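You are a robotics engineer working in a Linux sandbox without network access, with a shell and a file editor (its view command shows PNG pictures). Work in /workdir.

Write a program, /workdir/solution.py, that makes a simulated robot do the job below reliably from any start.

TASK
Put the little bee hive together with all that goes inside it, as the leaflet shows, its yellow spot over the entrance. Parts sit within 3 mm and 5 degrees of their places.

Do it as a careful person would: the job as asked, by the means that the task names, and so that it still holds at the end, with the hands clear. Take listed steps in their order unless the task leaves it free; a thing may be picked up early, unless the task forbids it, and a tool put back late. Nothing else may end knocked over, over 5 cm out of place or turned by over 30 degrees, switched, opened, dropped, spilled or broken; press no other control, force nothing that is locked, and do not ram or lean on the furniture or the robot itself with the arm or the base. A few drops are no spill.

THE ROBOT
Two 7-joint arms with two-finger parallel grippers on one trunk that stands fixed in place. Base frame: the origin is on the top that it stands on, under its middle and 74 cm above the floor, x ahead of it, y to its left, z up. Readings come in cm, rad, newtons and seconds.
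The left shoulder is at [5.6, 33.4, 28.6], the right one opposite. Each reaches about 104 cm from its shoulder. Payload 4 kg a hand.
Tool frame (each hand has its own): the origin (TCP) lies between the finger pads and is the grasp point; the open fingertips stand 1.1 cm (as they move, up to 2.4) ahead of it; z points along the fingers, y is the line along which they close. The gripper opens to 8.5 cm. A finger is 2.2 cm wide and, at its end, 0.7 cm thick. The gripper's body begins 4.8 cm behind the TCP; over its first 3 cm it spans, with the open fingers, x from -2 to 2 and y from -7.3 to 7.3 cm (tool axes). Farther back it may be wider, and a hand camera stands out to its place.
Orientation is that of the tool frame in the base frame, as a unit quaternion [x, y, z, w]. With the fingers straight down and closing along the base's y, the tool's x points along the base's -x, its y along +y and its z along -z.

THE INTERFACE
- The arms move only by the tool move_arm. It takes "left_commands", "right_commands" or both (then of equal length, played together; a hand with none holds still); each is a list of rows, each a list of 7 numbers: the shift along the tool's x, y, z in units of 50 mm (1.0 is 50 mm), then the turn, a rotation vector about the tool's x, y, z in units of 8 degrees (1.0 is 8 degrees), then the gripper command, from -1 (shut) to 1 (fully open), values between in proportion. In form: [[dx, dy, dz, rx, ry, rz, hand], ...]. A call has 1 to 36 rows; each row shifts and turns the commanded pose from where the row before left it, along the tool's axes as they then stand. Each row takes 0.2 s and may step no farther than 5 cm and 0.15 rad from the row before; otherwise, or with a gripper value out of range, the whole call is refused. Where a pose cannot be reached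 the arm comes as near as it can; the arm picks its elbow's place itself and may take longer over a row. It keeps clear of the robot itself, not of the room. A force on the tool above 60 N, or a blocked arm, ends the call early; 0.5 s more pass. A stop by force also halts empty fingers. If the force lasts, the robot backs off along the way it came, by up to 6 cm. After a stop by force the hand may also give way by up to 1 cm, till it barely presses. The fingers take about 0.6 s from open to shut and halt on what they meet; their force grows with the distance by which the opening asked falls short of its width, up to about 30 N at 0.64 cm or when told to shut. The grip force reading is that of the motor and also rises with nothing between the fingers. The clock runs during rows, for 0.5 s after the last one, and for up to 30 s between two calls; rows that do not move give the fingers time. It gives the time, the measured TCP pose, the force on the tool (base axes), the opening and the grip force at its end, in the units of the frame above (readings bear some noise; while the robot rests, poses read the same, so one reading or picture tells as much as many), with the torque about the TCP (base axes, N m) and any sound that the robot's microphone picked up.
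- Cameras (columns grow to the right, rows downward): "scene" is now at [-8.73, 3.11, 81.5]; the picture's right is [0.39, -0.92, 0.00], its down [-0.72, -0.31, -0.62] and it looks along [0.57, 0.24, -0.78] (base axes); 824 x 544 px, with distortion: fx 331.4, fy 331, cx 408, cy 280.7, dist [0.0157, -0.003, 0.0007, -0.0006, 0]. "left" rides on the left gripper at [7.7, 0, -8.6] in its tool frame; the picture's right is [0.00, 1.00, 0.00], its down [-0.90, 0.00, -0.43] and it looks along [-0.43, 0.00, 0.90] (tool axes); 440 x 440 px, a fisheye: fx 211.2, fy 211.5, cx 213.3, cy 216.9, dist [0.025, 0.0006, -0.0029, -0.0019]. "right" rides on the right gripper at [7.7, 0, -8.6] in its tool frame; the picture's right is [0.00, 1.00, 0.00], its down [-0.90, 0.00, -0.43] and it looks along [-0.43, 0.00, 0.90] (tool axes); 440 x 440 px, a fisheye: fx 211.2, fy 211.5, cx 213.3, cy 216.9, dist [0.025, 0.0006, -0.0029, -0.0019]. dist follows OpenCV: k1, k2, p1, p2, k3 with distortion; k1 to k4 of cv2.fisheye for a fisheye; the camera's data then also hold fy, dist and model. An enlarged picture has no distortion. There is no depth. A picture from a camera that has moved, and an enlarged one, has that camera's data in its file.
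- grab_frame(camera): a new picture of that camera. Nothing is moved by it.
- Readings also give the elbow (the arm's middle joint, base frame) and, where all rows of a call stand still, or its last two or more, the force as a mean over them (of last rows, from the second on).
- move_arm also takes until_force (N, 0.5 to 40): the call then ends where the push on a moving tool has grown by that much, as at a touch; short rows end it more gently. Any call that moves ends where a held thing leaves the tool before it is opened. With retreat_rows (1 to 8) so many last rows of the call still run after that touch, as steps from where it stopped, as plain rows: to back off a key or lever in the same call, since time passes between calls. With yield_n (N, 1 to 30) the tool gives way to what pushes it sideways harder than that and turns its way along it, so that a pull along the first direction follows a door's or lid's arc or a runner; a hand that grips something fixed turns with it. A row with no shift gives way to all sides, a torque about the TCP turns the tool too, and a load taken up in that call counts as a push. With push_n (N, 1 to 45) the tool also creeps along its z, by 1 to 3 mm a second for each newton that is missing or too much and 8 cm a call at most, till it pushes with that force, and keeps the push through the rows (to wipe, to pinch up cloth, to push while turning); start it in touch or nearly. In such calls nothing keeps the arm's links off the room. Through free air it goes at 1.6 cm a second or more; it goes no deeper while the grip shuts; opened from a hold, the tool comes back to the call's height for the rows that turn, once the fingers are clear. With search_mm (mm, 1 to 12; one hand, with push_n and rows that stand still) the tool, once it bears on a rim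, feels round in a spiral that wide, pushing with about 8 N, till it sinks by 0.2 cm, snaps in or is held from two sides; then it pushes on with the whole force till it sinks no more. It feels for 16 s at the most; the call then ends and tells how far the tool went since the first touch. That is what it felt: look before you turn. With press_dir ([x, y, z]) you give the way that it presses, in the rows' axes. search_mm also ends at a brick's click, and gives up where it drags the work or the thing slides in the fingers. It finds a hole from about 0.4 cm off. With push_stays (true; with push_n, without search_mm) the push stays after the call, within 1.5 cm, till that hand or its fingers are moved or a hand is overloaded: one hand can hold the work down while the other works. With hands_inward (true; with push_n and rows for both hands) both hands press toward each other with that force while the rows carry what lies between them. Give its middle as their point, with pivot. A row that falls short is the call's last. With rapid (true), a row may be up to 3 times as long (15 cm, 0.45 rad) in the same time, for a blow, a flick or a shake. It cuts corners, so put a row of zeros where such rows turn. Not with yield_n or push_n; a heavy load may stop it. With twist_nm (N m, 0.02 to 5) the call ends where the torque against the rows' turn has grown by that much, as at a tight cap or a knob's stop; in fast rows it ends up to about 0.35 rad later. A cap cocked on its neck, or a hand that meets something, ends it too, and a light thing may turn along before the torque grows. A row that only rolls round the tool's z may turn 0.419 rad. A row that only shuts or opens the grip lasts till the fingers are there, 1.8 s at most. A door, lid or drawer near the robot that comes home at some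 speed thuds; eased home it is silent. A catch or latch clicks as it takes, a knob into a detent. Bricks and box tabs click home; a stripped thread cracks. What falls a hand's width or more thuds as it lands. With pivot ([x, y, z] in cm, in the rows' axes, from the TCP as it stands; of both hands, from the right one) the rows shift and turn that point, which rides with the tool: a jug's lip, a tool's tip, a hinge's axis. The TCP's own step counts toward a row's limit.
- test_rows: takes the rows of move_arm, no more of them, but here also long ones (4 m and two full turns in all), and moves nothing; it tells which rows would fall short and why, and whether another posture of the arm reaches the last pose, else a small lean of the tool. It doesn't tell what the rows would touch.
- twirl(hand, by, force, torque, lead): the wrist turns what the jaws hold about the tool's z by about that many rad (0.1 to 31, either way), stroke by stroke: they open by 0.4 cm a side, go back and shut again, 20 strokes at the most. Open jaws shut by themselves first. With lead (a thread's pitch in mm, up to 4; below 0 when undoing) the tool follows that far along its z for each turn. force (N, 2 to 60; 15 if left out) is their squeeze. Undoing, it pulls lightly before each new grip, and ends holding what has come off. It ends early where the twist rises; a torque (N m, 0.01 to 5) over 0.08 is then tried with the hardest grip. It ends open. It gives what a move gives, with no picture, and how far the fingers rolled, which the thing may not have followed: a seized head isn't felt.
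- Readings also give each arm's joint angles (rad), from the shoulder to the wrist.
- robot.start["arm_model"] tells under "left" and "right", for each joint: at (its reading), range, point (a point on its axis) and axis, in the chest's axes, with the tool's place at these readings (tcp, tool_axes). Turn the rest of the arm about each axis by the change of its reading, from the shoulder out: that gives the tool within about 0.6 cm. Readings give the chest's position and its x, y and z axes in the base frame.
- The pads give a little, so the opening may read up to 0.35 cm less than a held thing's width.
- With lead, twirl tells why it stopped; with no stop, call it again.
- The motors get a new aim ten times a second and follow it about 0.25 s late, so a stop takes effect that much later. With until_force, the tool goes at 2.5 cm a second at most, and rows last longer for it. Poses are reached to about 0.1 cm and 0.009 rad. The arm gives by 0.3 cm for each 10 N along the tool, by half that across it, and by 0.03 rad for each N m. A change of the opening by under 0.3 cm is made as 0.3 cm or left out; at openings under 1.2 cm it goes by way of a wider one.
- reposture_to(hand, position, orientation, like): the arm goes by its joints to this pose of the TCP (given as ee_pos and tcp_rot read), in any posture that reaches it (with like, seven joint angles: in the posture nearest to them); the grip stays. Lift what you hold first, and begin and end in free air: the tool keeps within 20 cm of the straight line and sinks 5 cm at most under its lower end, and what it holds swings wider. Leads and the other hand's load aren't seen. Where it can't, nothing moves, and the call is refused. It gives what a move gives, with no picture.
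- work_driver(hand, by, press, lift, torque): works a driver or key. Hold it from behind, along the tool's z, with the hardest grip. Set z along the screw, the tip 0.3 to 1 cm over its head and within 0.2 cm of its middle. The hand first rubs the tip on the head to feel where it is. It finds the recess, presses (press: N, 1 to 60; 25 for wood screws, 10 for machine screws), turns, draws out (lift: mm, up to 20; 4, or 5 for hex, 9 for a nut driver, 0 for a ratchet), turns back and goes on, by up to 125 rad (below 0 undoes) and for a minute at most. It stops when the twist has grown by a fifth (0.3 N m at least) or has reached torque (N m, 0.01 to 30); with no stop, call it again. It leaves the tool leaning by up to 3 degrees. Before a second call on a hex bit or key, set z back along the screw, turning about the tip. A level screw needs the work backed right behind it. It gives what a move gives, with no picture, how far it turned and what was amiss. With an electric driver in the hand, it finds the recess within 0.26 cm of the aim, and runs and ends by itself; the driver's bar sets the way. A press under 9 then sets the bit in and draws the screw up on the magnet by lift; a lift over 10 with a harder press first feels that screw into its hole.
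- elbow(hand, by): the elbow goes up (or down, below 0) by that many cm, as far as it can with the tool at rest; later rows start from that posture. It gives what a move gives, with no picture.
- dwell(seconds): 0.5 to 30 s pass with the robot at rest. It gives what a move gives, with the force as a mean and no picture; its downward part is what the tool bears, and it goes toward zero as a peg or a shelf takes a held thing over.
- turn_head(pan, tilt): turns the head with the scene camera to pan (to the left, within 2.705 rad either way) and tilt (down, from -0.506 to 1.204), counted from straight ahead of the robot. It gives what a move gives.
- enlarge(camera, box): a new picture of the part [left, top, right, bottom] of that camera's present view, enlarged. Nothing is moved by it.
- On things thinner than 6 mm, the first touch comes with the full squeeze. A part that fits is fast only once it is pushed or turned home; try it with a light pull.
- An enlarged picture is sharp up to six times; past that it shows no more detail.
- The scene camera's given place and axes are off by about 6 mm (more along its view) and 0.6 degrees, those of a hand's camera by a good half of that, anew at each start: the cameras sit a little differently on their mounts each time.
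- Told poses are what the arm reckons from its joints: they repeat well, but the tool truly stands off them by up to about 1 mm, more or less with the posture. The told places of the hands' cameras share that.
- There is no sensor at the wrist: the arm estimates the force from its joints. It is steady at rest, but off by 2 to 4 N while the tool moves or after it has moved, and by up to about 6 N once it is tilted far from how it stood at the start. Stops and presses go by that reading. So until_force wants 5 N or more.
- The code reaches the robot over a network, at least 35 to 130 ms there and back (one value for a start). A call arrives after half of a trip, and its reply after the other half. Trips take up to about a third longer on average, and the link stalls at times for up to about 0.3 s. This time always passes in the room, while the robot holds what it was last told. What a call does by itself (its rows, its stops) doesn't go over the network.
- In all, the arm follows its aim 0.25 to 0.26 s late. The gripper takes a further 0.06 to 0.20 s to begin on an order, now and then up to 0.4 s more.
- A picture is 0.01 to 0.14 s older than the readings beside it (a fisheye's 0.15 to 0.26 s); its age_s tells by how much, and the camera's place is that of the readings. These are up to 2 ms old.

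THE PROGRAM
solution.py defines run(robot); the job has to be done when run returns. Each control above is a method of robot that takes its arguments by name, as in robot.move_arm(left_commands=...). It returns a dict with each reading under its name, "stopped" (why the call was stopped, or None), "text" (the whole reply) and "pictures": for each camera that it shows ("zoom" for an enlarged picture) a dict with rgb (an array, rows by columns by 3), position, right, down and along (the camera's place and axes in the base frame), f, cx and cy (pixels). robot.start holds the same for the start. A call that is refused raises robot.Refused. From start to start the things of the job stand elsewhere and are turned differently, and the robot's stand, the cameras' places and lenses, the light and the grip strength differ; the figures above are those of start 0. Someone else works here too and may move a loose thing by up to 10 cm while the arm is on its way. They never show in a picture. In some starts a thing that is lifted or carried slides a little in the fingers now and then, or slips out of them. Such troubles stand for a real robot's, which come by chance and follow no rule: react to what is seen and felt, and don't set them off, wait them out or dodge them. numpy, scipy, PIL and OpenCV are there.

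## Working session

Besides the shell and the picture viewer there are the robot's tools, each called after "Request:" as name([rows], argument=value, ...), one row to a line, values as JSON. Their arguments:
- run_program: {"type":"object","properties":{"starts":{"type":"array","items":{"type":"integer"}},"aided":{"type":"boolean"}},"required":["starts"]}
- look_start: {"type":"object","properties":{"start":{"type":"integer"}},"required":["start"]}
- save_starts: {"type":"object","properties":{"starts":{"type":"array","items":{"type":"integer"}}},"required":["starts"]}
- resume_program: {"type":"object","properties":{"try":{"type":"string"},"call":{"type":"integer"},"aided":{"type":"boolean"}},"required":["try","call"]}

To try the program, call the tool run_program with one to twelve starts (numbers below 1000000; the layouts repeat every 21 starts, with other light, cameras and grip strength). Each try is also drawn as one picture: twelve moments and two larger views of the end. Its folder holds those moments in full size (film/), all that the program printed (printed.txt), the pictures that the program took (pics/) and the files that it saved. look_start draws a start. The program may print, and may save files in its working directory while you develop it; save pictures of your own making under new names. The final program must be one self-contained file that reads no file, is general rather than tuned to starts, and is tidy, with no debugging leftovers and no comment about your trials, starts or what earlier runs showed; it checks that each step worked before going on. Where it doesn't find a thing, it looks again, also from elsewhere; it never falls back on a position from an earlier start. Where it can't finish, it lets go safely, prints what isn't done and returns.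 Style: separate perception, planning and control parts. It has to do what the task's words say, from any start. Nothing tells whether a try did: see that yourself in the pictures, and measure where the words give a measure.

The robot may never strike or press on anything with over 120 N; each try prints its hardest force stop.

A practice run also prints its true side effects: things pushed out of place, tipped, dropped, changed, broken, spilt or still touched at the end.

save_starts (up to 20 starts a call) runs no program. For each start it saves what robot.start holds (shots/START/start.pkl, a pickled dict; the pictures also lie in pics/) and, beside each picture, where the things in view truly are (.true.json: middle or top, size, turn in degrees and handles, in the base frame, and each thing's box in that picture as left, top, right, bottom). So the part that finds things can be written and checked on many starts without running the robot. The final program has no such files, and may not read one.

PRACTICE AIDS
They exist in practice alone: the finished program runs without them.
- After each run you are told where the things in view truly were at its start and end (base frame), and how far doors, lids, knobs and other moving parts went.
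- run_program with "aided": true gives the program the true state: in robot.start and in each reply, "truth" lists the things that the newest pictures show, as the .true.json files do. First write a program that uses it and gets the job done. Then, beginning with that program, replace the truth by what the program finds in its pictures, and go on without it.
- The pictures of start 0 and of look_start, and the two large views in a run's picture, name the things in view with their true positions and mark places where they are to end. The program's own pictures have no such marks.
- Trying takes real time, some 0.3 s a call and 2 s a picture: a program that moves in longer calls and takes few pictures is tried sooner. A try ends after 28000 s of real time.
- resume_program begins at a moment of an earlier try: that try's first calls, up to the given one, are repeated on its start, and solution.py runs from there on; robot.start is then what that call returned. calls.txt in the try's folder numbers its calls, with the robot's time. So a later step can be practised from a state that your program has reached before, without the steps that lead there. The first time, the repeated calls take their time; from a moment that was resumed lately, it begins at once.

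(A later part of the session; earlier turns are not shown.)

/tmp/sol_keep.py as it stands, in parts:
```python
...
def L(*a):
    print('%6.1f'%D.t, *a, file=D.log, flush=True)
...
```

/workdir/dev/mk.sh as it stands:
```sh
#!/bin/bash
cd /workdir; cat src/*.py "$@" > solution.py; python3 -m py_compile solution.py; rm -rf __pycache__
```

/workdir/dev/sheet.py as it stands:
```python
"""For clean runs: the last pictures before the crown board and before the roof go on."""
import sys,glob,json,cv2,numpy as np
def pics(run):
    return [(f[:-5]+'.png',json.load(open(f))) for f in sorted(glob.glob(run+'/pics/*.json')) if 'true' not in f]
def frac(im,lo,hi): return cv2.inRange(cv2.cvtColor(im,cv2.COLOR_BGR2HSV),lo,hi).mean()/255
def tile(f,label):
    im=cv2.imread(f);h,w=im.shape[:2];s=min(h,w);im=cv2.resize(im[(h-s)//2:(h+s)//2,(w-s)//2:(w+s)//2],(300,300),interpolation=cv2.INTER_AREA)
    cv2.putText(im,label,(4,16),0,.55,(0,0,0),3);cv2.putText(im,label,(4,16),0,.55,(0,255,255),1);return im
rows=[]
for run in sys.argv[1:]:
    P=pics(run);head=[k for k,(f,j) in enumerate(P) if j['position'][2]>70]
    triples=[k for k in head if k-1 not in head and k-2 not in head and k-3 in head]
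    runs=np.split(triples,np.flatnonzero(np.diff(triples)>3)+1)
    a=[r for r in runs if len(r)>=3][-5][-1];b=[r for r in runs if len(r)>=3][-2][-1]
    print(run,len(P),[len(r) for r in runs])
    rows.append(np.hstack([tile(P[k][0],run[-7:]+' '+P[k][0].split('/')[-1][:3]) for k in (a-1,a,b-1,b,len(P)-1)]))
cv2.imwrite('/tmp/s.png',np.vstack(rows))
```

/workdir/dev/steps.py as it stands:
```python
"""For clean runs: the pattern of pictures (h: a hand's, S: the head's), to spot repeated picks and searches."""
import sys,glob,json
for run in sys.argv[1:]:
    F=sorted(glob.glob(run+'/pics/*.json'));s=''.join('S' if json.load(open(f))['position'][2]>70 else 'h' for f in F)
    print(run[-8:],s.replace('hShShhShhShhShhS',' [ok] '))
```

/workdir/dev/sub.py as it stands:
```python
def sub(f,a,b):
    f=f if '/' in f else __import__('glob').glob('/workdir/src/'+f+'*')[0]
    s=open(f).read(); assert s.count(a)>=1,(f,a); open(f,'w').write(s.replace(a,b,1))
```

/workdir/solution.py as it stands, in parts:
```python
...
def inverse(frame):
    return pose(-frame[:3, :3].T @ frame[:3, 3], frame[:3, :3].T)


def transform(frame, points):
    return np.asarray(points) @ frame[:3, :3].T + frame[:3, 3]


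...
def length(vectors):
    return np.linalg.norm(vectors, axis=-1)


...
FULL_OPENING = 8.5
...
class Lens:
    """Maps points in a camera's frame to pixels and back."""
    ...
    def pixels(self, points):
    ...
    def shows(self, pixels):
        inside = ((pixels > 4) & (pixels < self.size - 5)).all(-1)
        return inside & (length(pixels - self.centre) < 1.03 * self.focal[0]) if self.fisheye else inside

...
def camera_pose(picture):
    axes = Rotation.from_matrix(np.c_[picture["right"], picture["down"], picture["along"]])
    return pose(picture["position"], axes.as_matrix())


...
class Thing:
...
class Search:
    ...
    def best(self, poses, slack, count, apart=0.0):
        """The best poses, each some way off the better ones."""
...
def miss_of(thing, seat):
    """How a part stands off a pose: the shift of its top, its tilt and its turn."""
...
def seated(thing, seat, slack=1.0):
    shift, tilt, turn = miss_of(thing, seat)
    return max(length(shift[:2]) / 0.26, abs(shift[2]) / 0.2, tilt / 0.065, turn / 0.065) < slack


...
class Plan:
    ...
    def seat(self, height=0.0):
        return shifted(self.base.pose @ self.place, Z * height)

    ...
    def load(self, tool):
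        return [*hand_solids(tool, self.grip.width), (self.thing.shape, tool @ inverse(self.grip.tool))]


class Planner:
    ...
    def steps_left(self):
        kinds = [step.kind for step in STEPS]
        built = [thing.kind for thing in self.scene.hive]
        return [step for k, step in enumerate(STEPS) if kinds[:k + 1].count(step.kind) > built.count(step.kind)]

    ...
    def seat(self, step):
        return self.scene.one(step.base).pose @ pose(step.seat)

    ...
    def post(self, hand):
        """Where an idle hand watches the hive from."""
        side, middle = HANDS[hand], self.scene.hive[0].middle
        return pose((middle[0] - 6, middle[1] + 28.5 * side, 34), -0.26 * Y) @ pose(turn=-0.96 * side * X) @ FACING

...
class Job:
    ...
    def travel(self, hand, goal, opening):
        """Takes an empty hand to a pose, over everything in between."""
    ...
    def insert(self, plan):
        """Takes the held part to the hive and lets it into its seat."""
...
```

View /tmp/s.png

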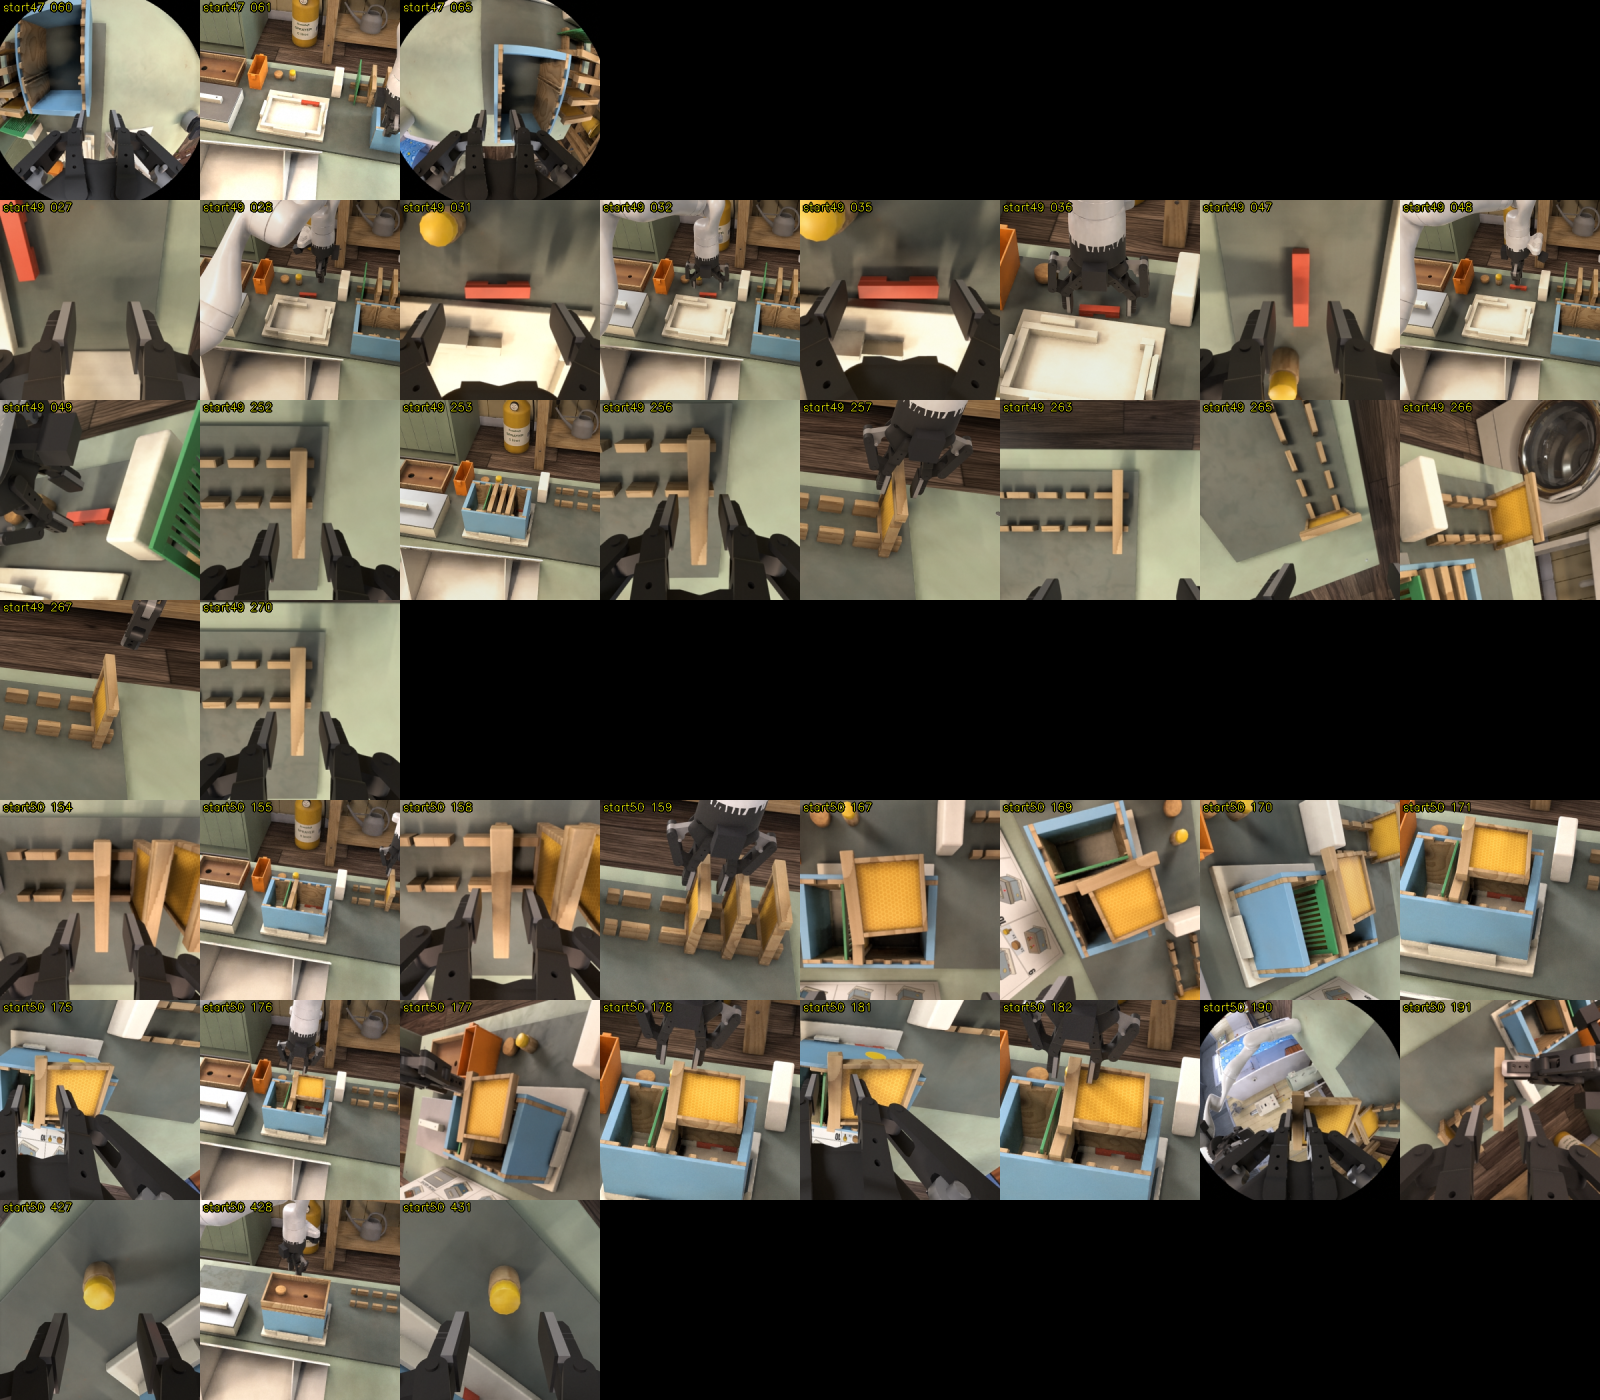

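```bash
cd /workdir && cat > /tmp/e4.py <<'EOF'
import sys; sys.path.insert(0,'dev')
from sub import sub
sub('h','''ATTEMPTS, SPARE_ROUNDS = 14, 6
''','''TOLERANCE = (0.3, np.radians(5))  # of a part in its place
ATTEMPTS, SPARE_ROUNDS = 14, 6
''')
sub('h','''        self.doubts = []
''','''        self.misses = {}  # for each part built in: by what distance and angle it was seen to be off its seat
''')
sub('h','''            except Setback:
                lost = True
            if not lost''','''            except Setback as reason:
                print(f"Setback with the {step.kind}: {reason}.")
                lost = True
            if not lost''')
sub('h','''        if not seated(thing, seat(), slack=1.15):
            self.doubts.append(step.kind)
''','''        shift, *angles = miss_of(thing, seat())
        self.misses[thing] = length(shift), max(angles)
''')
sub('h','''            self.travel(hand, self.planner.post(hand), FULL_OPENING)


def run''','''            self.travel(hand, self.planner.post(hand), FULL_OPENING)

    def report(self):
        misses = {thing: self.misses[thing] for thing in self.scene.hive[1:]}
        undone = [f"{thing.kind} ({10 * distance:.1f} mm and {np.degrees(angle):.1f} degrees off)"
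                  for thing, (distance, angle) in misses.items() if distance > TOLERANCE[0] or angle > TOLERANCE[1]]
        undone += [step.kind for step in self.planner.steps_left()]
        if undone:
            return f"Not in place: {', '.join(undone)}."
        distance, angle = np.max(list(misses.values()), 0)
        return f"The hive is together, each part within {10 * distance:.1f} mm and {np.degrees(angle):.1f} degrees."


def run''')
sub('h','''    undone = job.doubts + [step.kind for step in job.planner.steps_left()]
    print(f"Not in place: {', '.join(undone)}." if undone else "The hive is together.")''','''    print(job.report())''')
EOF
python3 /tmp/e4.py; dev/mk.sh && python3 dev/lint.py; tail -85 solution.py; cat > /tmp/t12.py <<'EOF'
import pickle,sys; sys.path.insert(0,'/workdir')
import solution as S, numpy as np
class R: start=pickle.load(open('/workdir/shots/0/start.pkl','rb'))
j=S.Job(R); print(j.report())
j.scene.hive=[S.Thing('floor',np.eye(4))]
for k,s in enumerate(S.STEPS):
    t=S.Thing(s.kind,np.eye(4));j.scene.hive.append(t);j.misses[t]=(.01*k,.003*k)
print(j.report()); j.misses[t]=(.33,.01); print(j.report())
EOF
python3 /tmp/t12.py; rm -rf __pycache__
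```

```text
undefined []
unused []
unused attrs []
unknown attrs ['vertices', 'default_rng', 'equations', 'start', 'move_arm', 'reposture_to', 'turn_head', 'Refused', 'simplices', 'neighbors', 'points', 'enlarge', 'grab_frame']
long lines [] lines 2226
        plan.thing.pose = plan.seat()
        if not self.scene.measure(views + self.look_at_seat(plan), plan.thing):
            raise Setback("the part is not at its seat")

    def carry_out(self, step, plan):
        if not self.pick(plan):
            return
        if plan.taker:
            self.insert(self.hand_over(step, plan))
        elif plan.entry:
            self.insert(plan)
        else:
            self.put_down(plan.tool())

    def build_in(self, step):
        """Brings the next part to its seat, whatever happens on the way. Gives way if an earlier one comes out."""
        self.planner.tried = []
        thing, seat = self.planner.parts_for(step)[0], lambda: self.planner.seat(step)
        lost = seated(thing, seat())  # it was in, and has not been seen since it came out
        for _ in range(ATTEMPTS):
            try:
                if lost:
                    self.put_back() if self.held else self.back_off(3)
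                    self.search(thing, seat)
                elif plan := self.planner.plan(step):
                    thing = plan.thing
                    self.carry_out(step, plan)
                elif seated(thing, seat(), slack=2):
                    break
                else:
                    if shove := self.planner.shove(step):
                        thing, hand, path = shove
                        self.shove(hand, path)
                    self.search(thing, seat)
                lost = False
            except Setback as reason:
                print(f"Setback with the {step.kind}: {reason}.")
                lost = True
            if not lost and seated(thing, seat()):
                break
            if self.planner.steps_left()[0] is not step:
                return
        if self.held or not seated(thing, seat(), slack=2):
            raise Impasse(f"the {step.kind} could not be brought to its seat")
        shift, *angles = miss_of(thing, seat())
        self.misses[thing] = length(shift), max(angles)
        self.scene.take_in(thing, seat())

    def stand_back(self):
        """Leaves both hands empty and clear of the hive."""
        if self.held:
            with suppress(Setback):
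                self.put_back()
        if self.held:
            self.feel_towards(shifted(self.rig.tool(self.hand), -Z * self.held.thing.corners[:, 2].min()), GENTLE)
            self.let_go(self.held)
        for hand in HANDS if self.scene.hive else ():
            self.travel(hand, self.planner.post(hand), FULL_OPENING)

    def report(self):
        misses = {thing: self.misses[thing] for thing in self.scene.hive[1:]}
        undone = [f"{thing.kind} ({10 * distance:.1f} mm and {np.degrees(angle):.1f} degrees off)"
                  for thing, (distance, angle) in misses.items() if distance > TOLERANCE[0] or angle > TOLERANCE[1]]
        undone += [step.kind for step in self.planner.steps_left()]
        if undone:
            return f"Not in place: {', '.join(undone)}."
        distance, angle = np.max(list(misses.values()), 0)
        return f"The hive is together, each part within {10 * distance:.1f} mm and {np.degrees(angle):.1f} degrees."


def run(robot):
    job = Job(robot)
    try:
        job.clear_view()
        job.survey()
        for _ in range(len(STEPS) + SPARE_ROUNDS):
            if left := job.planner.steps_left():
                job.build_in(left[0])
    except (Impasse, Setback, robot.Refused) as reason:
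        print(f"Stopped: {reason}.")
    try:
        job.stand_back()
    except (Setback, robot.Refused) as reason:
        print(f"The hands could not go back to their posts: {reason}.")
    print(job.report())
Not in place: block, body, excluder, frame, frame, frame, frame, feeder, fondant, crown, cork, plug, roof.
The hive is together, each part within 1.2 mm and 2.1 degrees.
Not in place: roof (3.3 mm and 0.6 degrees off).
```

```bash
cd /workdir && cp solution.py /tmp/final_v2.py
```

```text
(no output)
```

Request:
run_program(starts=[51,52,53,54,55,56,57,58,59,60])

```text
start 51: the program ran to its end; ended at 609 s after 398 calls; force stops 0; side effects: none; picture: runs/033_start51/film.png
truly, at the start (base frame, cm): entrance block middle [69.5, 13.5, 1.6], turned 90.0 degrees; hive body middle [49.5, -9.0, 5.9], turned 90.0 degrees; wax frame middle [66.5, -21.0, 6.0], turned 90.0 degrees; wax frame middle [66.5, -16.0, 6.0], turned 90.0 degrees; wax frame middle [66.5, -11.0, 6.0], turned 90.0 degrees; wax frame middle [66.5, -6.0, 6.0], turned 90.0 degrees; queen excluder middle [66.5, -1.0, 7.0], turned 90.0 degrees; frame feeder middle [67.0, 34.0, 4.7], turned 90.0 degrees; fondant block middle [68.0, 5.5, 4.3], turned 90.0 degrees; crown board middle [67.0, 50.0, 2.8], turned 90.0 degrees; queen cell plug middle [69.5, 22.0, 3.0], turned 90.0 degrees; feed hole cork middle [69.5, 27.2, 2.0], turned 90.0 degrees; hive roof middle [50.0, 47.0, 4.5], turned 90.0 degrees; hive leaflet middle [28.3, 26.0, 13.3], turned 84.0 degrees; hive floor middle [53.3, 18.0, 2.7], turned 90.0 degrees; hive board middle [58.0, 18.0, 1.8], turned 90.0 degrees
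truly, at the end (base frame, cm): hive body middle [52.0, 18.0, 8.5], turned 90.0 degrees; hive roof middle [52.0, 18.1, 16.3], turned 90.0 degrees; hive leaflet middle [28.3, 26.0, 13.3], turned 84.0 degrees; hive floor middle [53.3, 18.0, 2.7], turned 90.0 degrees; hive board middle [58.0, 18.0, 1.8], turned 90.0 degrees
The hive is together, each part within 1.7 mm and 2.5 degrees.

start 52: the program ran to its end; ended at 633 s after 409 calls; force stops 0; side effects: none; picture: runs/033_start52/film.png
truly, at the start (base frame, cm): entrance block middle [69.5, 8.5, 1.6], turned 90.0 degrees; hive body middle [49.5, -14.0, 5.9], turned 90.0 degrees; wax frame middle [66.5, -26.0, 6.0], turned 90.0 degrees; wax frame middle [66.5, -21.0, 6.0], turned 90.0 degrees; wax frame middle [66.5, -16.0, 6.0], turned 90.0 degrees; wax frame middle [66.5, -11.0, 6.0], turned 90.0 degrees; queen excluder middle [66.5, -6.0, 7.0], turned 90.0 degrees; frame feeder middle [67.0, 29.0, 4.7], turned 90.0 degrees; fondant block middle [68.0, 0.5, 4.3], turned 90.0 degrees; crown board middle [67.0, 45.0, 2.8], turned 90.0 degrees; queen cell plug middle [69.5, 17.0, 3.0], turned 90.0 degrees; feed hole cork middle [69.5, 22.2, 2.0], turned 90.0 degrees; hive roof middle [50.0, 42.0, 4.5], turned 90.0 degrees; hive leaflet middle [28.2, 22.1, 13.3], turned 94.0 degrees; hive floor middle [53.3, 13.0, 2.7], turned 90.0 degrees; hive board middle [58.0, 13.0, 1.8], turned 90.0 degrees
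truly, at the end (base frame, cm): hive body middle [52.0, 13.0, 8.5], turned 90.0 degrees; hive roof middle [52.1, 13.1, 16.3], turned 90.0 degrees; hive leaflet middle [28.2, 22.1, 13.3], turned 94.0 degrees; hive floor middle [53.3, 13.0, 2.7], turned 90.0 degrees; hive board middle [58.0, 13.0, 1.8], turned 90.0 degrees
The hive is together, each part within 1.0 mm and 2.4 degrees.

start 53: the program ran to its end; ended at 626 s after 401 calls; force stops 0; side effects: none; picture: runs/033_start53/film.png
truly, at the start (base frame, cm): entrance block middle [69.5, 13.5, 1.6], turned 90.0 degrees; hive body middle [49.5, -9.0, 5.9], turned 90.0 degrees; wax frame middle [66.5, -21.0, 6.0], turned 90.0 degrees; wax frame middle [66.5, -16.0, 6.0], turned 90.0 degrees; wax frame middle [66.5, -11.0, 6.0], turned 90.0 degrees; wax frame middle [66.5, -6.0, 6.0], turned 90.0 degrees; queen excluder middle [66.5, -1.0, 7.0], turned 90.0 degrees; frame feeder middle [67.0, 34.0, 4.7], turned 90.0 degrees; fondant block middle [68.0, 5.5, 4.3], turned 90.0 degrees; crown board middle [67.0, 50.0, 2.8], turned 90.0 degrees; queen cell plug middle [69.5, 22.0, 3.0], turned 90.0 degrees; feed hole cork middle [69.5, 27.2, 2.0], turned 90.0 degrees; hive roof middle [50.0, 47.0, 4.5], turned 90.0 degrees; hive leaflet middle [29.6, 25.3, 13.3], turned 89.0 degrees; hive floor middle [53.2, 18.0, 2.7], turned 90.0 degrees; hive board middle [58.0, 18.0, 1.8], turned 90.0 degrees
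truly, at the end (base frame, cm): hive body middle [52.0, 18.0, 8.5], turned 90.0 degrees; hive roof middle [52.0, 18.1, 16.3], turned 90.0 degrees; hive leaflet middle [29.6, 25.3, 13.3], turned 89.0 degrees; hive floor middle [53.3, 18.0, 2.7], turned 90.0 degrees; hive board middle [58.0, 18.0, 1.8], turned 90.0 degrees
The hive is together, each part within 2.3 mm and 1.8 degrees.

start 54: the program ran to its end; ended at 641 s after 413 calls; force stops 0; side effects: none; picture: runs/033_start54/film.png
truly, at the start (base frame, cm): entrance block middle [69.5, 13.5, 1.6], turned 90.0 degrees; hive body middle [49.5, -9.0, 5.9], turned 90.0 degrees; wax frame middle [66.5, -21.0, 6.0], turned 90.0 degrees; wax frame middle [66.5, -16.0, 6.0], turned 90.0 degrees; wax frame middle [66.5, -11.0, 6.0], turned 90.0 degrees; wax frame middle [66.5, -6.0, 6.0], turned 90.0 degrees; queen excluder middle [66.5, -1.0, 7.0], turned 90.0 degrees; frame feeder middle [67.0, 34.0, 4.7], turned 90.0 degrees; fondant block middle [68.0, 5.5, 4.3], turned 90.0 degrees; crown board middle [67.0, 50.0, 2.8], turned 90.0 degrees; queen cell plug middle [69.5, 22.0, 3.0], turned 90.0 degrees; feed hole cork middle [69.5, 27.2, 2.0], turned 90.0 degrees; hive roof middle [50.0, 47.0, 4.5], turned 90.0 degrees; hive leaflet middle [28.2, 25.7, 13.3], turned 96.0 degrees; hive floor middle [53.3, 18.0, 2.7], turned 90.0 degrees; hive board middle [58.0, 18.0, 1.8], turned 90.0 degrees
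truly, at the end (base frame, cm): hive body middle [52.0, 18.0, 8.5], turned 90.0 degrees; hive roof middle [52.1, 18.0, 16.3], turned 90.0 degrees; hive leaflet middle [28.2, 25.7, 13.3], turned 96.0 degrees; hive floor middle [53.3, 18.0, 2.7], turned 90.0 degrees; hive board middle [58.0, 18.0, 1.8], turned 90.0 degrees
The hive is together, each part within 0.9 mm and 2.8 degrees.

start 55: the program ran to its end; ended at 673 s after 419 calls; force stops 0; side effects: none; picture: runs/033_start55/film.png
truly, at the start (base frame, cm): entrance block middle [69.5, 13.5, 1.6], turned 90.0 degrees; hive body middle [49.5, -9.0, 5.9], turned 90.0 degrees; wax frame middle [66.5, -21.0, 6.0], turned 90.0 degrees; wax frame middle [66.5, -16.0, 6.0], turned 90.0 degrees; wax frame middle [66.5, -11.0, 6.0], turned 90.0 degrees; wax frame middle [66.5, -6.0, 6.0], turned 90.0 degrees; queen excluder middle [66.5, -1.0, 7.0], turned 90.0 degrees; frame feeder middle [67.0, 34.0, 4.7], turned 90.0 degrees; fondant block middle [68.0, 5.5, 4.3], turned 90.0 degrees; crown board middle [67.0, 50.0, 2.8], turned 90.0 degrees; queen cell plug middle [69.5, 22.0, 3.0], turned 90.0 degrees; feed hole cork middle [69.5, 27.2, 2.0], turned 90.0 degrees; hive roof middle [50.0, 47.0, 4.5], turned 90.0 degrees; hive leaflet middle [30.8, 22.1, 13.3], turned 90.0 degrees; hive floor middle [53.3, 18.0, 2.7], turned 90.0 degrees; hive board middle [58.0, 18.0, 1.8], turned 90.0 degrees
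truly, at the end (base frame, cm): hive body middle [51.9, 18.0, 8.5], turned 90.0 degrees; hive roof middle [51.9, 18.1, 16.3], turned 90.0 degrees; hive leaflet middle [30.8, 22.1, 13.3], turned 90.0 degrees; hive floor middle [53.3, 18.0, 2.7], turned 90.0 degrees; hive board middle [58.0, 18.0, 1.8], turned 90.0 degrees
The hive is together, each part within 1.2 mm and 3.1 degrees.

start 56: the program ran to its end; ended at 629 s after 410 calls; force stops 0; side effects: none; picture: runs/033_start56/film.png
truly, at the start (base frame, cm): entrance block middle [69.5, 13.5, 1.6], turned 90.0 degrees; hive body middle [49.5, -9.0, 5.9], turned 90.0 degrees; wax frame middle [66.5, -21.0, 6.0], turned 90.0 degrees; wax frame middle [66.5, -16.0, 6.0], turned 90.0 degrees; wax frame middle [66.5, -11.0, 6.0], turned 90.0 degrees; wax frame middle [66.5, -6.0, 6.0], turned 90.0 degrees; queen excluder middle [66.5, -1.0, 7.0], turned 90.0 degrees; frame feeder middle [67.0, 34.0, 4.7], turned 90.0 degrees; fondant block middle [68.0, 5.5, 4.3], turned 90.0 degrees; crown board middle [67.0, 50.0, 2.8], turned 90.0 degrees; queen cell plug middle [69.5, 22.0, 3.0], turned 90.0 degrees; feed hole cork middle [69.5, 27.2, 2.0], turned 90.0 degrees; hive roof middle [50.0, 47.0, 4.5], turned 90.0 degrees; hive leaflet middle [27.4, 23.6, 13.3], turned 94.0 degrees; hive floor middle [53.3, 18.0, 2.7], turned 90.0 degrees; hive board middle [58.0, 18.0, 1.8], turned 90.0 degrees
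truly, at the end (base frame, cm): hive body middle [52.0, 18.0, 8.5], turned 90.0 degrees; hive roof middle [52.1, 18.0, 16.3], turned 90.0 degrees; hive leaflet middle [27.4, 23.6, 13.3], turned 94.0 degrees; hive floor middle [53.3, 18.0, 2.7], turned 90.0 degrees; hive board middle [58.0, 18.0, 1.8], turned 90.0 degrees
The hive is together, each part within 2.5 mm and 2.3 degrees.

start 57: the program ran to its end; ended at 737 s after 436 calls; force stops 0; side effects: none; picture: runs/033_start57/film.png
truly, at the start (base frame, cm): entrance block middle [69.5, 13.5, 1.6], turned 90.0 degrees; hive body middle [49.5, -9.0, 5.9], turned 90.0 degrees; wax frame middle [66.5, -21.0, 6.0], turned 90.0 degrees; wax frame middle [66.5, -16.0, 6.0], turned 90.0 degrees; wax frame middle [66.5, -11.0, 6.0], turned 90.0 degrees; wax frame middle [66.5, -6.0, 6.0], turned 90.0 degrees; queen excluder middle [66.5, -1.0, 7.0], turned 90.0 degrees; frame feeder middle [67.0, 34.0, 4.7], turned 90.0 degrees; fondant block middle [68.0, 5.5, 4.3], turned 90.0 degrees; crown board middle [67.0, 50.0, 2.8], turned 90.0 degrees; queen cell plug middle [69.5, 22.0, 3.0], turned 90.0 degrees; feed hole cork middle [69.5, 27.2, 2.0], turned 90.0 degrees; hive roof middle [50.0, 47.0, 4.5], turned 90.0 degrees; hive leaflet middle [30.0, 21.2, 13.3], turned 91.0 degrees; hive floor middle [53.3, 18.0, 2.7], turned 90.0 degrees; hive board middle [58.0, 18.0, 1.8], turned 90.0 degrees
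truly, at the end (base frame, cm): hive body middle [52.0, 18.0, 8.5], turned 90.0 degrees; hive roof middle [52.0, 18.0, 16.3], turned 90.0 degrees; hive leaflet middle [30.0, 21.2, 13.3], turned 91.0 degrees; hive floor middle [53.3, 18.0, 2.7], turned 90.0 degrees; hive board middle [58.0, 18.0, 1.8], turned 90.0 degrees
Setback with the crown: the part slipped out.
Setback with the roof: the part slipped out.
The hive is together, each part within 0.9 mm and 2.4 degrees.

start 58: the program ran to its end; ended at 649 s after 401 calls; force stops 0; side effects: none; picture: runs/033_start58/film.png
truly, at the start (base frame, cm): entrance block middle [74.5, 8.5, 1.6], turned 90.0 degrees; hive body middle [54.5, -14.0, 5.9], turned 90.0 degrees; wax frame middle [71.5, -26.0, 6.0], turned 90.0 degrees; wax frame middle [71.5, -21.0, 6.0], turned 90.0 degrees; wax frame middle [71.5, -16.0, 6.0], turned 90.0 degrees; wax frame middle [71.5, -11.0, 6.0], turned 90.0 degrees; queen excluder middle [71.5, -6.0, 7.0], turned 90.0 degrees; frame feeder middle [72.0, 29.0, 4.7], turned 90.0 degrees; fondant block middle [73.0, 0.5, 4.3], turned 90.0 degrees; crown board middle [72.0, 45.0, 2.8], turned 90.0 degrees; queen cell plug middle [74.5, 17.0, 3.0], turned 90.0 degrees; feed hole cork middle [74.5, 22.2, 2.0], turned 90.0 degrees; hive roof middle [55.0, 42.0, 4.5], turned 90.0 degrees; hive leaflet middle [35.1, 25.7, 13.3], turned 94.0 degrees; hive floor middle [58.3, 13.0, 2.7], turned 90.0 degrees; hive board middle [63.0, 13.0, 1.8], turned 90.0 degrees
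truly, at the end (base frame, cm): hive body middle [57.1, 12.9, 8.5], turned 90.0 degrees; hive roof middle [57.0, 13.0, 16.3], turned 91.0 degrees; hive leaflet middle [35.1, 25.7, 13.3], turned 94.0 degrees; hive floor middle [58.3, 13.0, 2.7], turned 90.0 degrees; hive board middle [63.0, 13.0, 1.8], turned 90.0 degrees
The hive is together, each part within 1.2 mm and 1.8 degrees.

start 59: the program ran to its end; ended at 659 s after 423 calls; force stops 0; side effects: none; picture: runs/033_start59/film.png
truly, at the start (base frame, cm): entrance block middle [69.5, 8.5, 1.6], turned 90.0 degrees; hive body middle [49.5, -14.0, 5.9], turned 90.0 degrees; wax frame middle [66.5, -26.0, 6.0], turned 90.0 degrees; wax frame middle [66.5, -21.0, 6.0], turned 90.0 degrees; wax frame middle [66.5, -16.0, 6.0], turned 90.0 degrees; wax frame middle [66.5, -11.0, 6.0], turned 90.0 degrees; queen excluder middle [66.5, -6.0, 7.0], turned 90.0 degrees; frame feeder middle [67.0, 29.0, 4.7], turned 90.0 degrees; fondant block middle [68.0, 0.5, 4.3], turned 90.0 degrees; crown board middle [67.0, 45.0, 2.8], turned 90.0 degrees; queen cell plug middle [69.5, 17.0, 3.0], turned 90.0 degrees; feed hole cork middle [69.5, 22.2, 2.0], turned 90.0 degrees; hive roof middle [50.0, 42.0, 4.5], turned 90.0 degrees; hive leaflet middle [30.8, 21.5, 13.3], turned 89.0 degrees; hive floor middle [53.3, 13.0, 2.7], turned 90.0 degrees; hive board middle [58.0, 13.0, 1.8], turned 90.0 degrees
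truly, at the end (base frame, cm): hive body middle [52.0, 13.0, 8.5], turned 90.0 degrees; hive roof middle [51.9, 13.1, 16.3], turned 90.0 degrees; hive leaflet middle [30.8, 21.5, 13.3], turned 89.0 degrees; hive floor middle [53.3, 13.0, 2.7], turned 90.0 degrees; hive board middle [58.0, 13.0, 1.8], turned 90.0 degrees
Setback with the body: the part slipped out.
The hive is together, each part within 1.0 mm and 3.0 degrees.

start 60: the program ran to its end; ended at 683 s after 430 calls; force stops 0; side effects: none; picture: runs/033_start60/film.png
truly, at the start (base frame, cm): entrance block middle [69.5, 13.5, 1.6], turned 90.0 degrees; hive body middle [49.5, -9.0, 5.9], turned 90.0 degrees; wax frame middle [66.5, -21.0, 6.0], turned 90.0 degrees; wax frame middle [66.5, -16.0, 6.0], turned 90.0 degrees; wax frame middle [66.5, -11.0, 6.0], turned 90.0 degrees; wax frame middle [66.5, -6.0, 6.0], turned 90.0 degrees; queen excluder middle [66.5, -1.0, 7.0], turned 90.0 degrees; frame feeder middle [67.0, 34.0, 4.7], turned 90.0 degrees; fondant block middle [68.0, 5.5, 4.3], turned 90.0 degrees; crown board middle [67.0, 50.0, 2.8], turned 90.0 degrees; queen cell plug middle [69.5, 22.0, 3.0], turned 90.0 degrees; feed hole cork middle [69.5, 27.2, 2.0], turned 90.0 degrees; hive roof middle [50.0, 47.0, 4.5], turned 90.0 degrees; hive leaflet middle [29.7, 22.1, 13.3], turned 89.0 degrees; hive floor middle [53.2, 18.0, 2.7], turned 90.0 degrees; hive board middle [58.0, 18.0, 1.8], turned 90.0 degrees
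truly, at the end (base frame, cm): hive body middle [51.9, 17.9, 8.5], turned 90.0 degrees; hive roof middle [52.0, 18.1, 16.3], turned 90.0 degrees; hive leaflet middle [29.7, 22.1, 13.3], turned 89.0 degrees; hive floor middle [53.3, 18.0, 2.7], turned 90.0 degrees; hive board middle [58.0, 18.0, 1.8], turned 90.0 degrees
Setback with the roof: the part slipped out.
The hive is together, each part within 2.5 mm and 2.0 degrees.
```

```bash
cd /workdir && cmp solution.py /tmp/final_v2.py && python3 dev/steps.py runs/033_* && cat > dev/sheet2.py <<'EOF'
"""For clean runs: block in the floor, inner parts in the body, crown with cork and plug, roof on."""
import sys
exec(open('dev/sheet.py').read().split('rows=[]')[0])
rows=[]
for run in sys.argv[1:]:
    P=pics(run);s=''.join('S' if j['position'][2]>70 else 'h' for f,j in P)
    import re
    ends=[m.end()-1 for m in re.finditer('hShShhShhShhShhS',s)]
    assert len(ends)==13,(run,len(ends))
    ks=(ends[0],ends[8],ends[11],ends[12])
    rows.append(np.hstack([cv2.resize(tile(P[k][0],run[-7:]+' '+P[k][0].split('/')[-1][:3]),(230,230),interpolation=cv2.INTER_AREA) for k in ks]))
rows+=[0*rows[0]]*(len(rows)%2)
cv2.imwrite('/tmp/s.png',np.vstack([np.hstack(rows[k:k+2]) for k in range(0,len(rows),2)]))
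EOF
python3 dev/sheet2.py runs/033_*
```

```text
_start51 hhSSShhhhhh [ok]  [ok]  [ok]  [ok]  [ok]  [ok]  [ok]  [ok]  [ok]  [ok]  [ok]  [ok]  [ok] 
_start52 hhSSShhhhhh [ok]  [ok]  [ok]  [ok]  [ok]  [ok]  [ok]  [ok]  [ok]  [ok]  [ok]  [ok]  [ok] 
_start53 hhSSShhhhhh [ok]  [ok]  [ok]  [ok]  [ok]  [ok]  [ok]  [ok]  [ok]  [ok]  [ok]  [ok]  [ok] 
_start54 hhSSShhhhhhhS [ok]  [ok]  [ok]  [ok]  [ok]  [ok]  [ok]  [ok]  [ok]  [ok]  [ok]  [ok]  [ok] 
_start55 hhSSShhhhhh [ok]  [ok]  [ok]  [ok]  [ok]  [ok]  [ok]  [ok]  [ok]  [ok]  [ok]  [ok]  [ok] 
_start56 hhSSShhhhhh [ok]  [ok]  [ok]  [ok]  [ok] hhShhShhS [ok]  [ok]  [ok]  [ok]  [ok]  [ok]  [ok]  [ok] 
_start57 hhSSShhhhhh [ok]  [ok]  [ok]  [ok]  [ok]  [ok]  [ok]  [ok]  [ok] hShShhhS [ok]  [ok]  [ok] hShShhhS [ok] 
_start58 hhSSShhhhhh [ok]  [ok]  [ok]  [ok]  [ok]  [ok]  [ok]  [ok]  [ok]  [ok]  [ok]  [ok]  [ok] 
_start59 hhSSShhhhhh [ok] hShShhhS [ok]  [ok]  [ok]  [ok]  [ok]  [ok]  [ok]  [ok]  [ok]  [ok]  [ok]  [ok] 
_start60 hhSSShhhhhhhS [ok]  [ok]  [ok]  [ok]  [ok]  [ok]  [ok]  [ok]  [ok]  [ok]  [ok]  [ok] hShShhhS [ok] 
```

View /tmp/s.png

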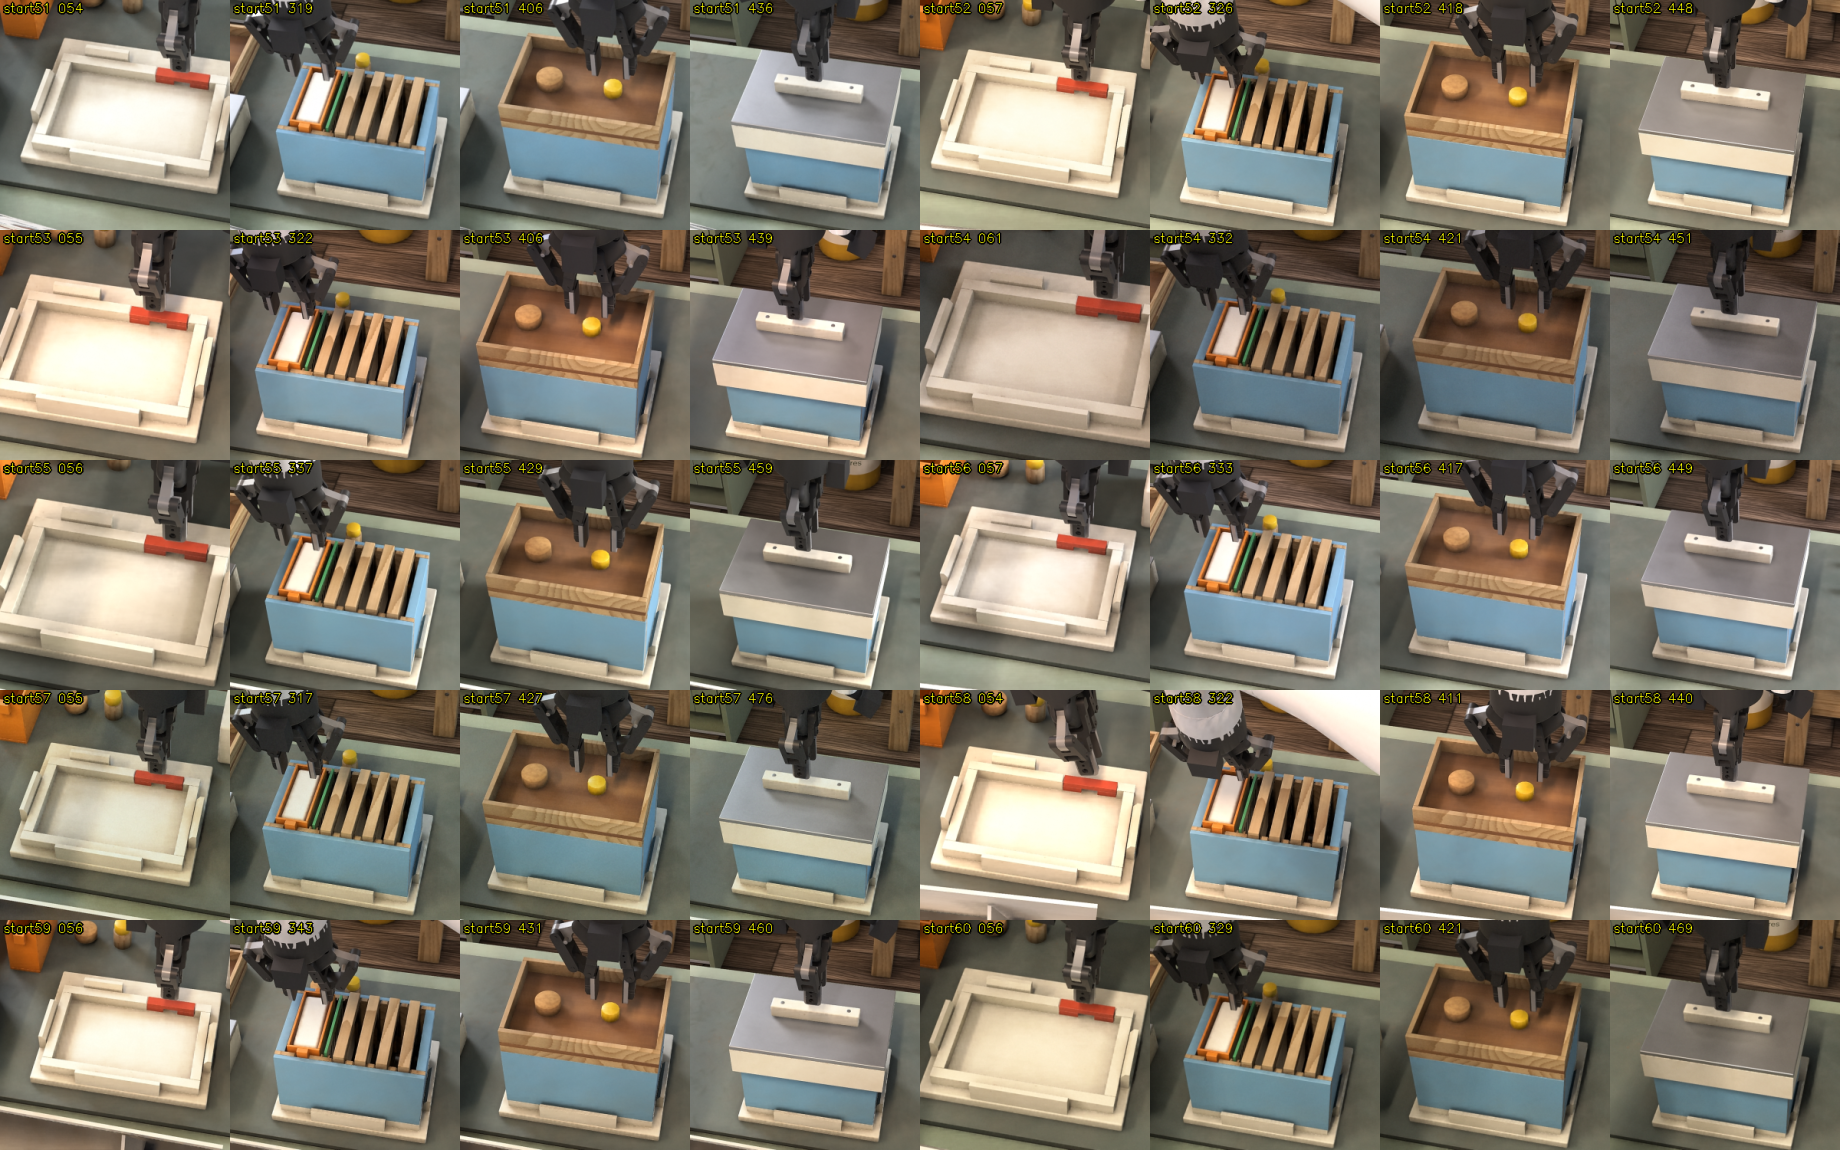

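```bash
cd /workdir && cat > dev/spot.py <<'EOF'
"""For clean runs: the best hand picture of the hive's front after the body is on."""
import sys,re
exec(open('dev/sheet.py').read().split('rows=[]')[0])
sys.path.insert(0,'/workdir');sys.dont_write_bytecode=True
import solution as S
T=[]
for run in sys.argv[1:]:
    P=pics(run);s=''.join('S' if j['position'][2]>70 else 'h' for f,j in P)
    ends=[m.end()-1 for m in re.finditer('hShShhShhShhShhS',s)]
    j=P[ends[-1]][1];o,a=np.array(j['position']),np.array(j['along']);mid=o+a*(10-o[2])/a[2]
    mid=min(([52,18],[52,13],[57,13]),key=lambda m:np.hypot(*(mid[:2]-m)));spot=np.array([mid[0]+6.4,mid[1]-4.45,6.0]);best=None
    for f,j in P[ends[1]-2:]:
        line=np.array(j['position'])-spot
        if line[0]<2: continue
        im=cv2.imread(f);L=S.Lens(dict(j,rgb=im));loc=S.transform(S.inverse(S.camera_pose(j)),spot);u=L.pixels(loc)
        if loc[2]<0 or not L.shows(u) or (u<25).any() or (u>L.size-25).any(): continue
        r=int(7*j['f']/np.linalg.norm(line));c=cv2.resize(cv2.getRectSubPix(im,(2*r,2*r),tuple(map(float,u))),(240,240),interpolation=cv2.INTER_CUBIC)
        sc=frac(c[70:170,70:170],(19,130,90),(32,255,255))*(frac(c,(88,40,40),(115,255,255))>.05)*line[0]/np.linalg.norm(line)
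        if best is None or sc>best[0]: best=sc,c,f
    c=best[1] if best else np.zeros((240,240,3),np.uint8)
    cv2.putText(c,run[-7:],(4,16),0,.55,(0,0,0),3);cv2.putText(c,run[-7:],(4,16),0,.55,(255,255,255),1);T.append(c)
T+=[0*T[0]]*(-len(T)%7)
cv2.imwrite('/tmp/s.png',np.vstack([np.hstack(T[k:k+7]) for k in range(0,len(T),7)]))
EOF
python3 dev/spot.py runs/033_*
```

```text
(no output)
```

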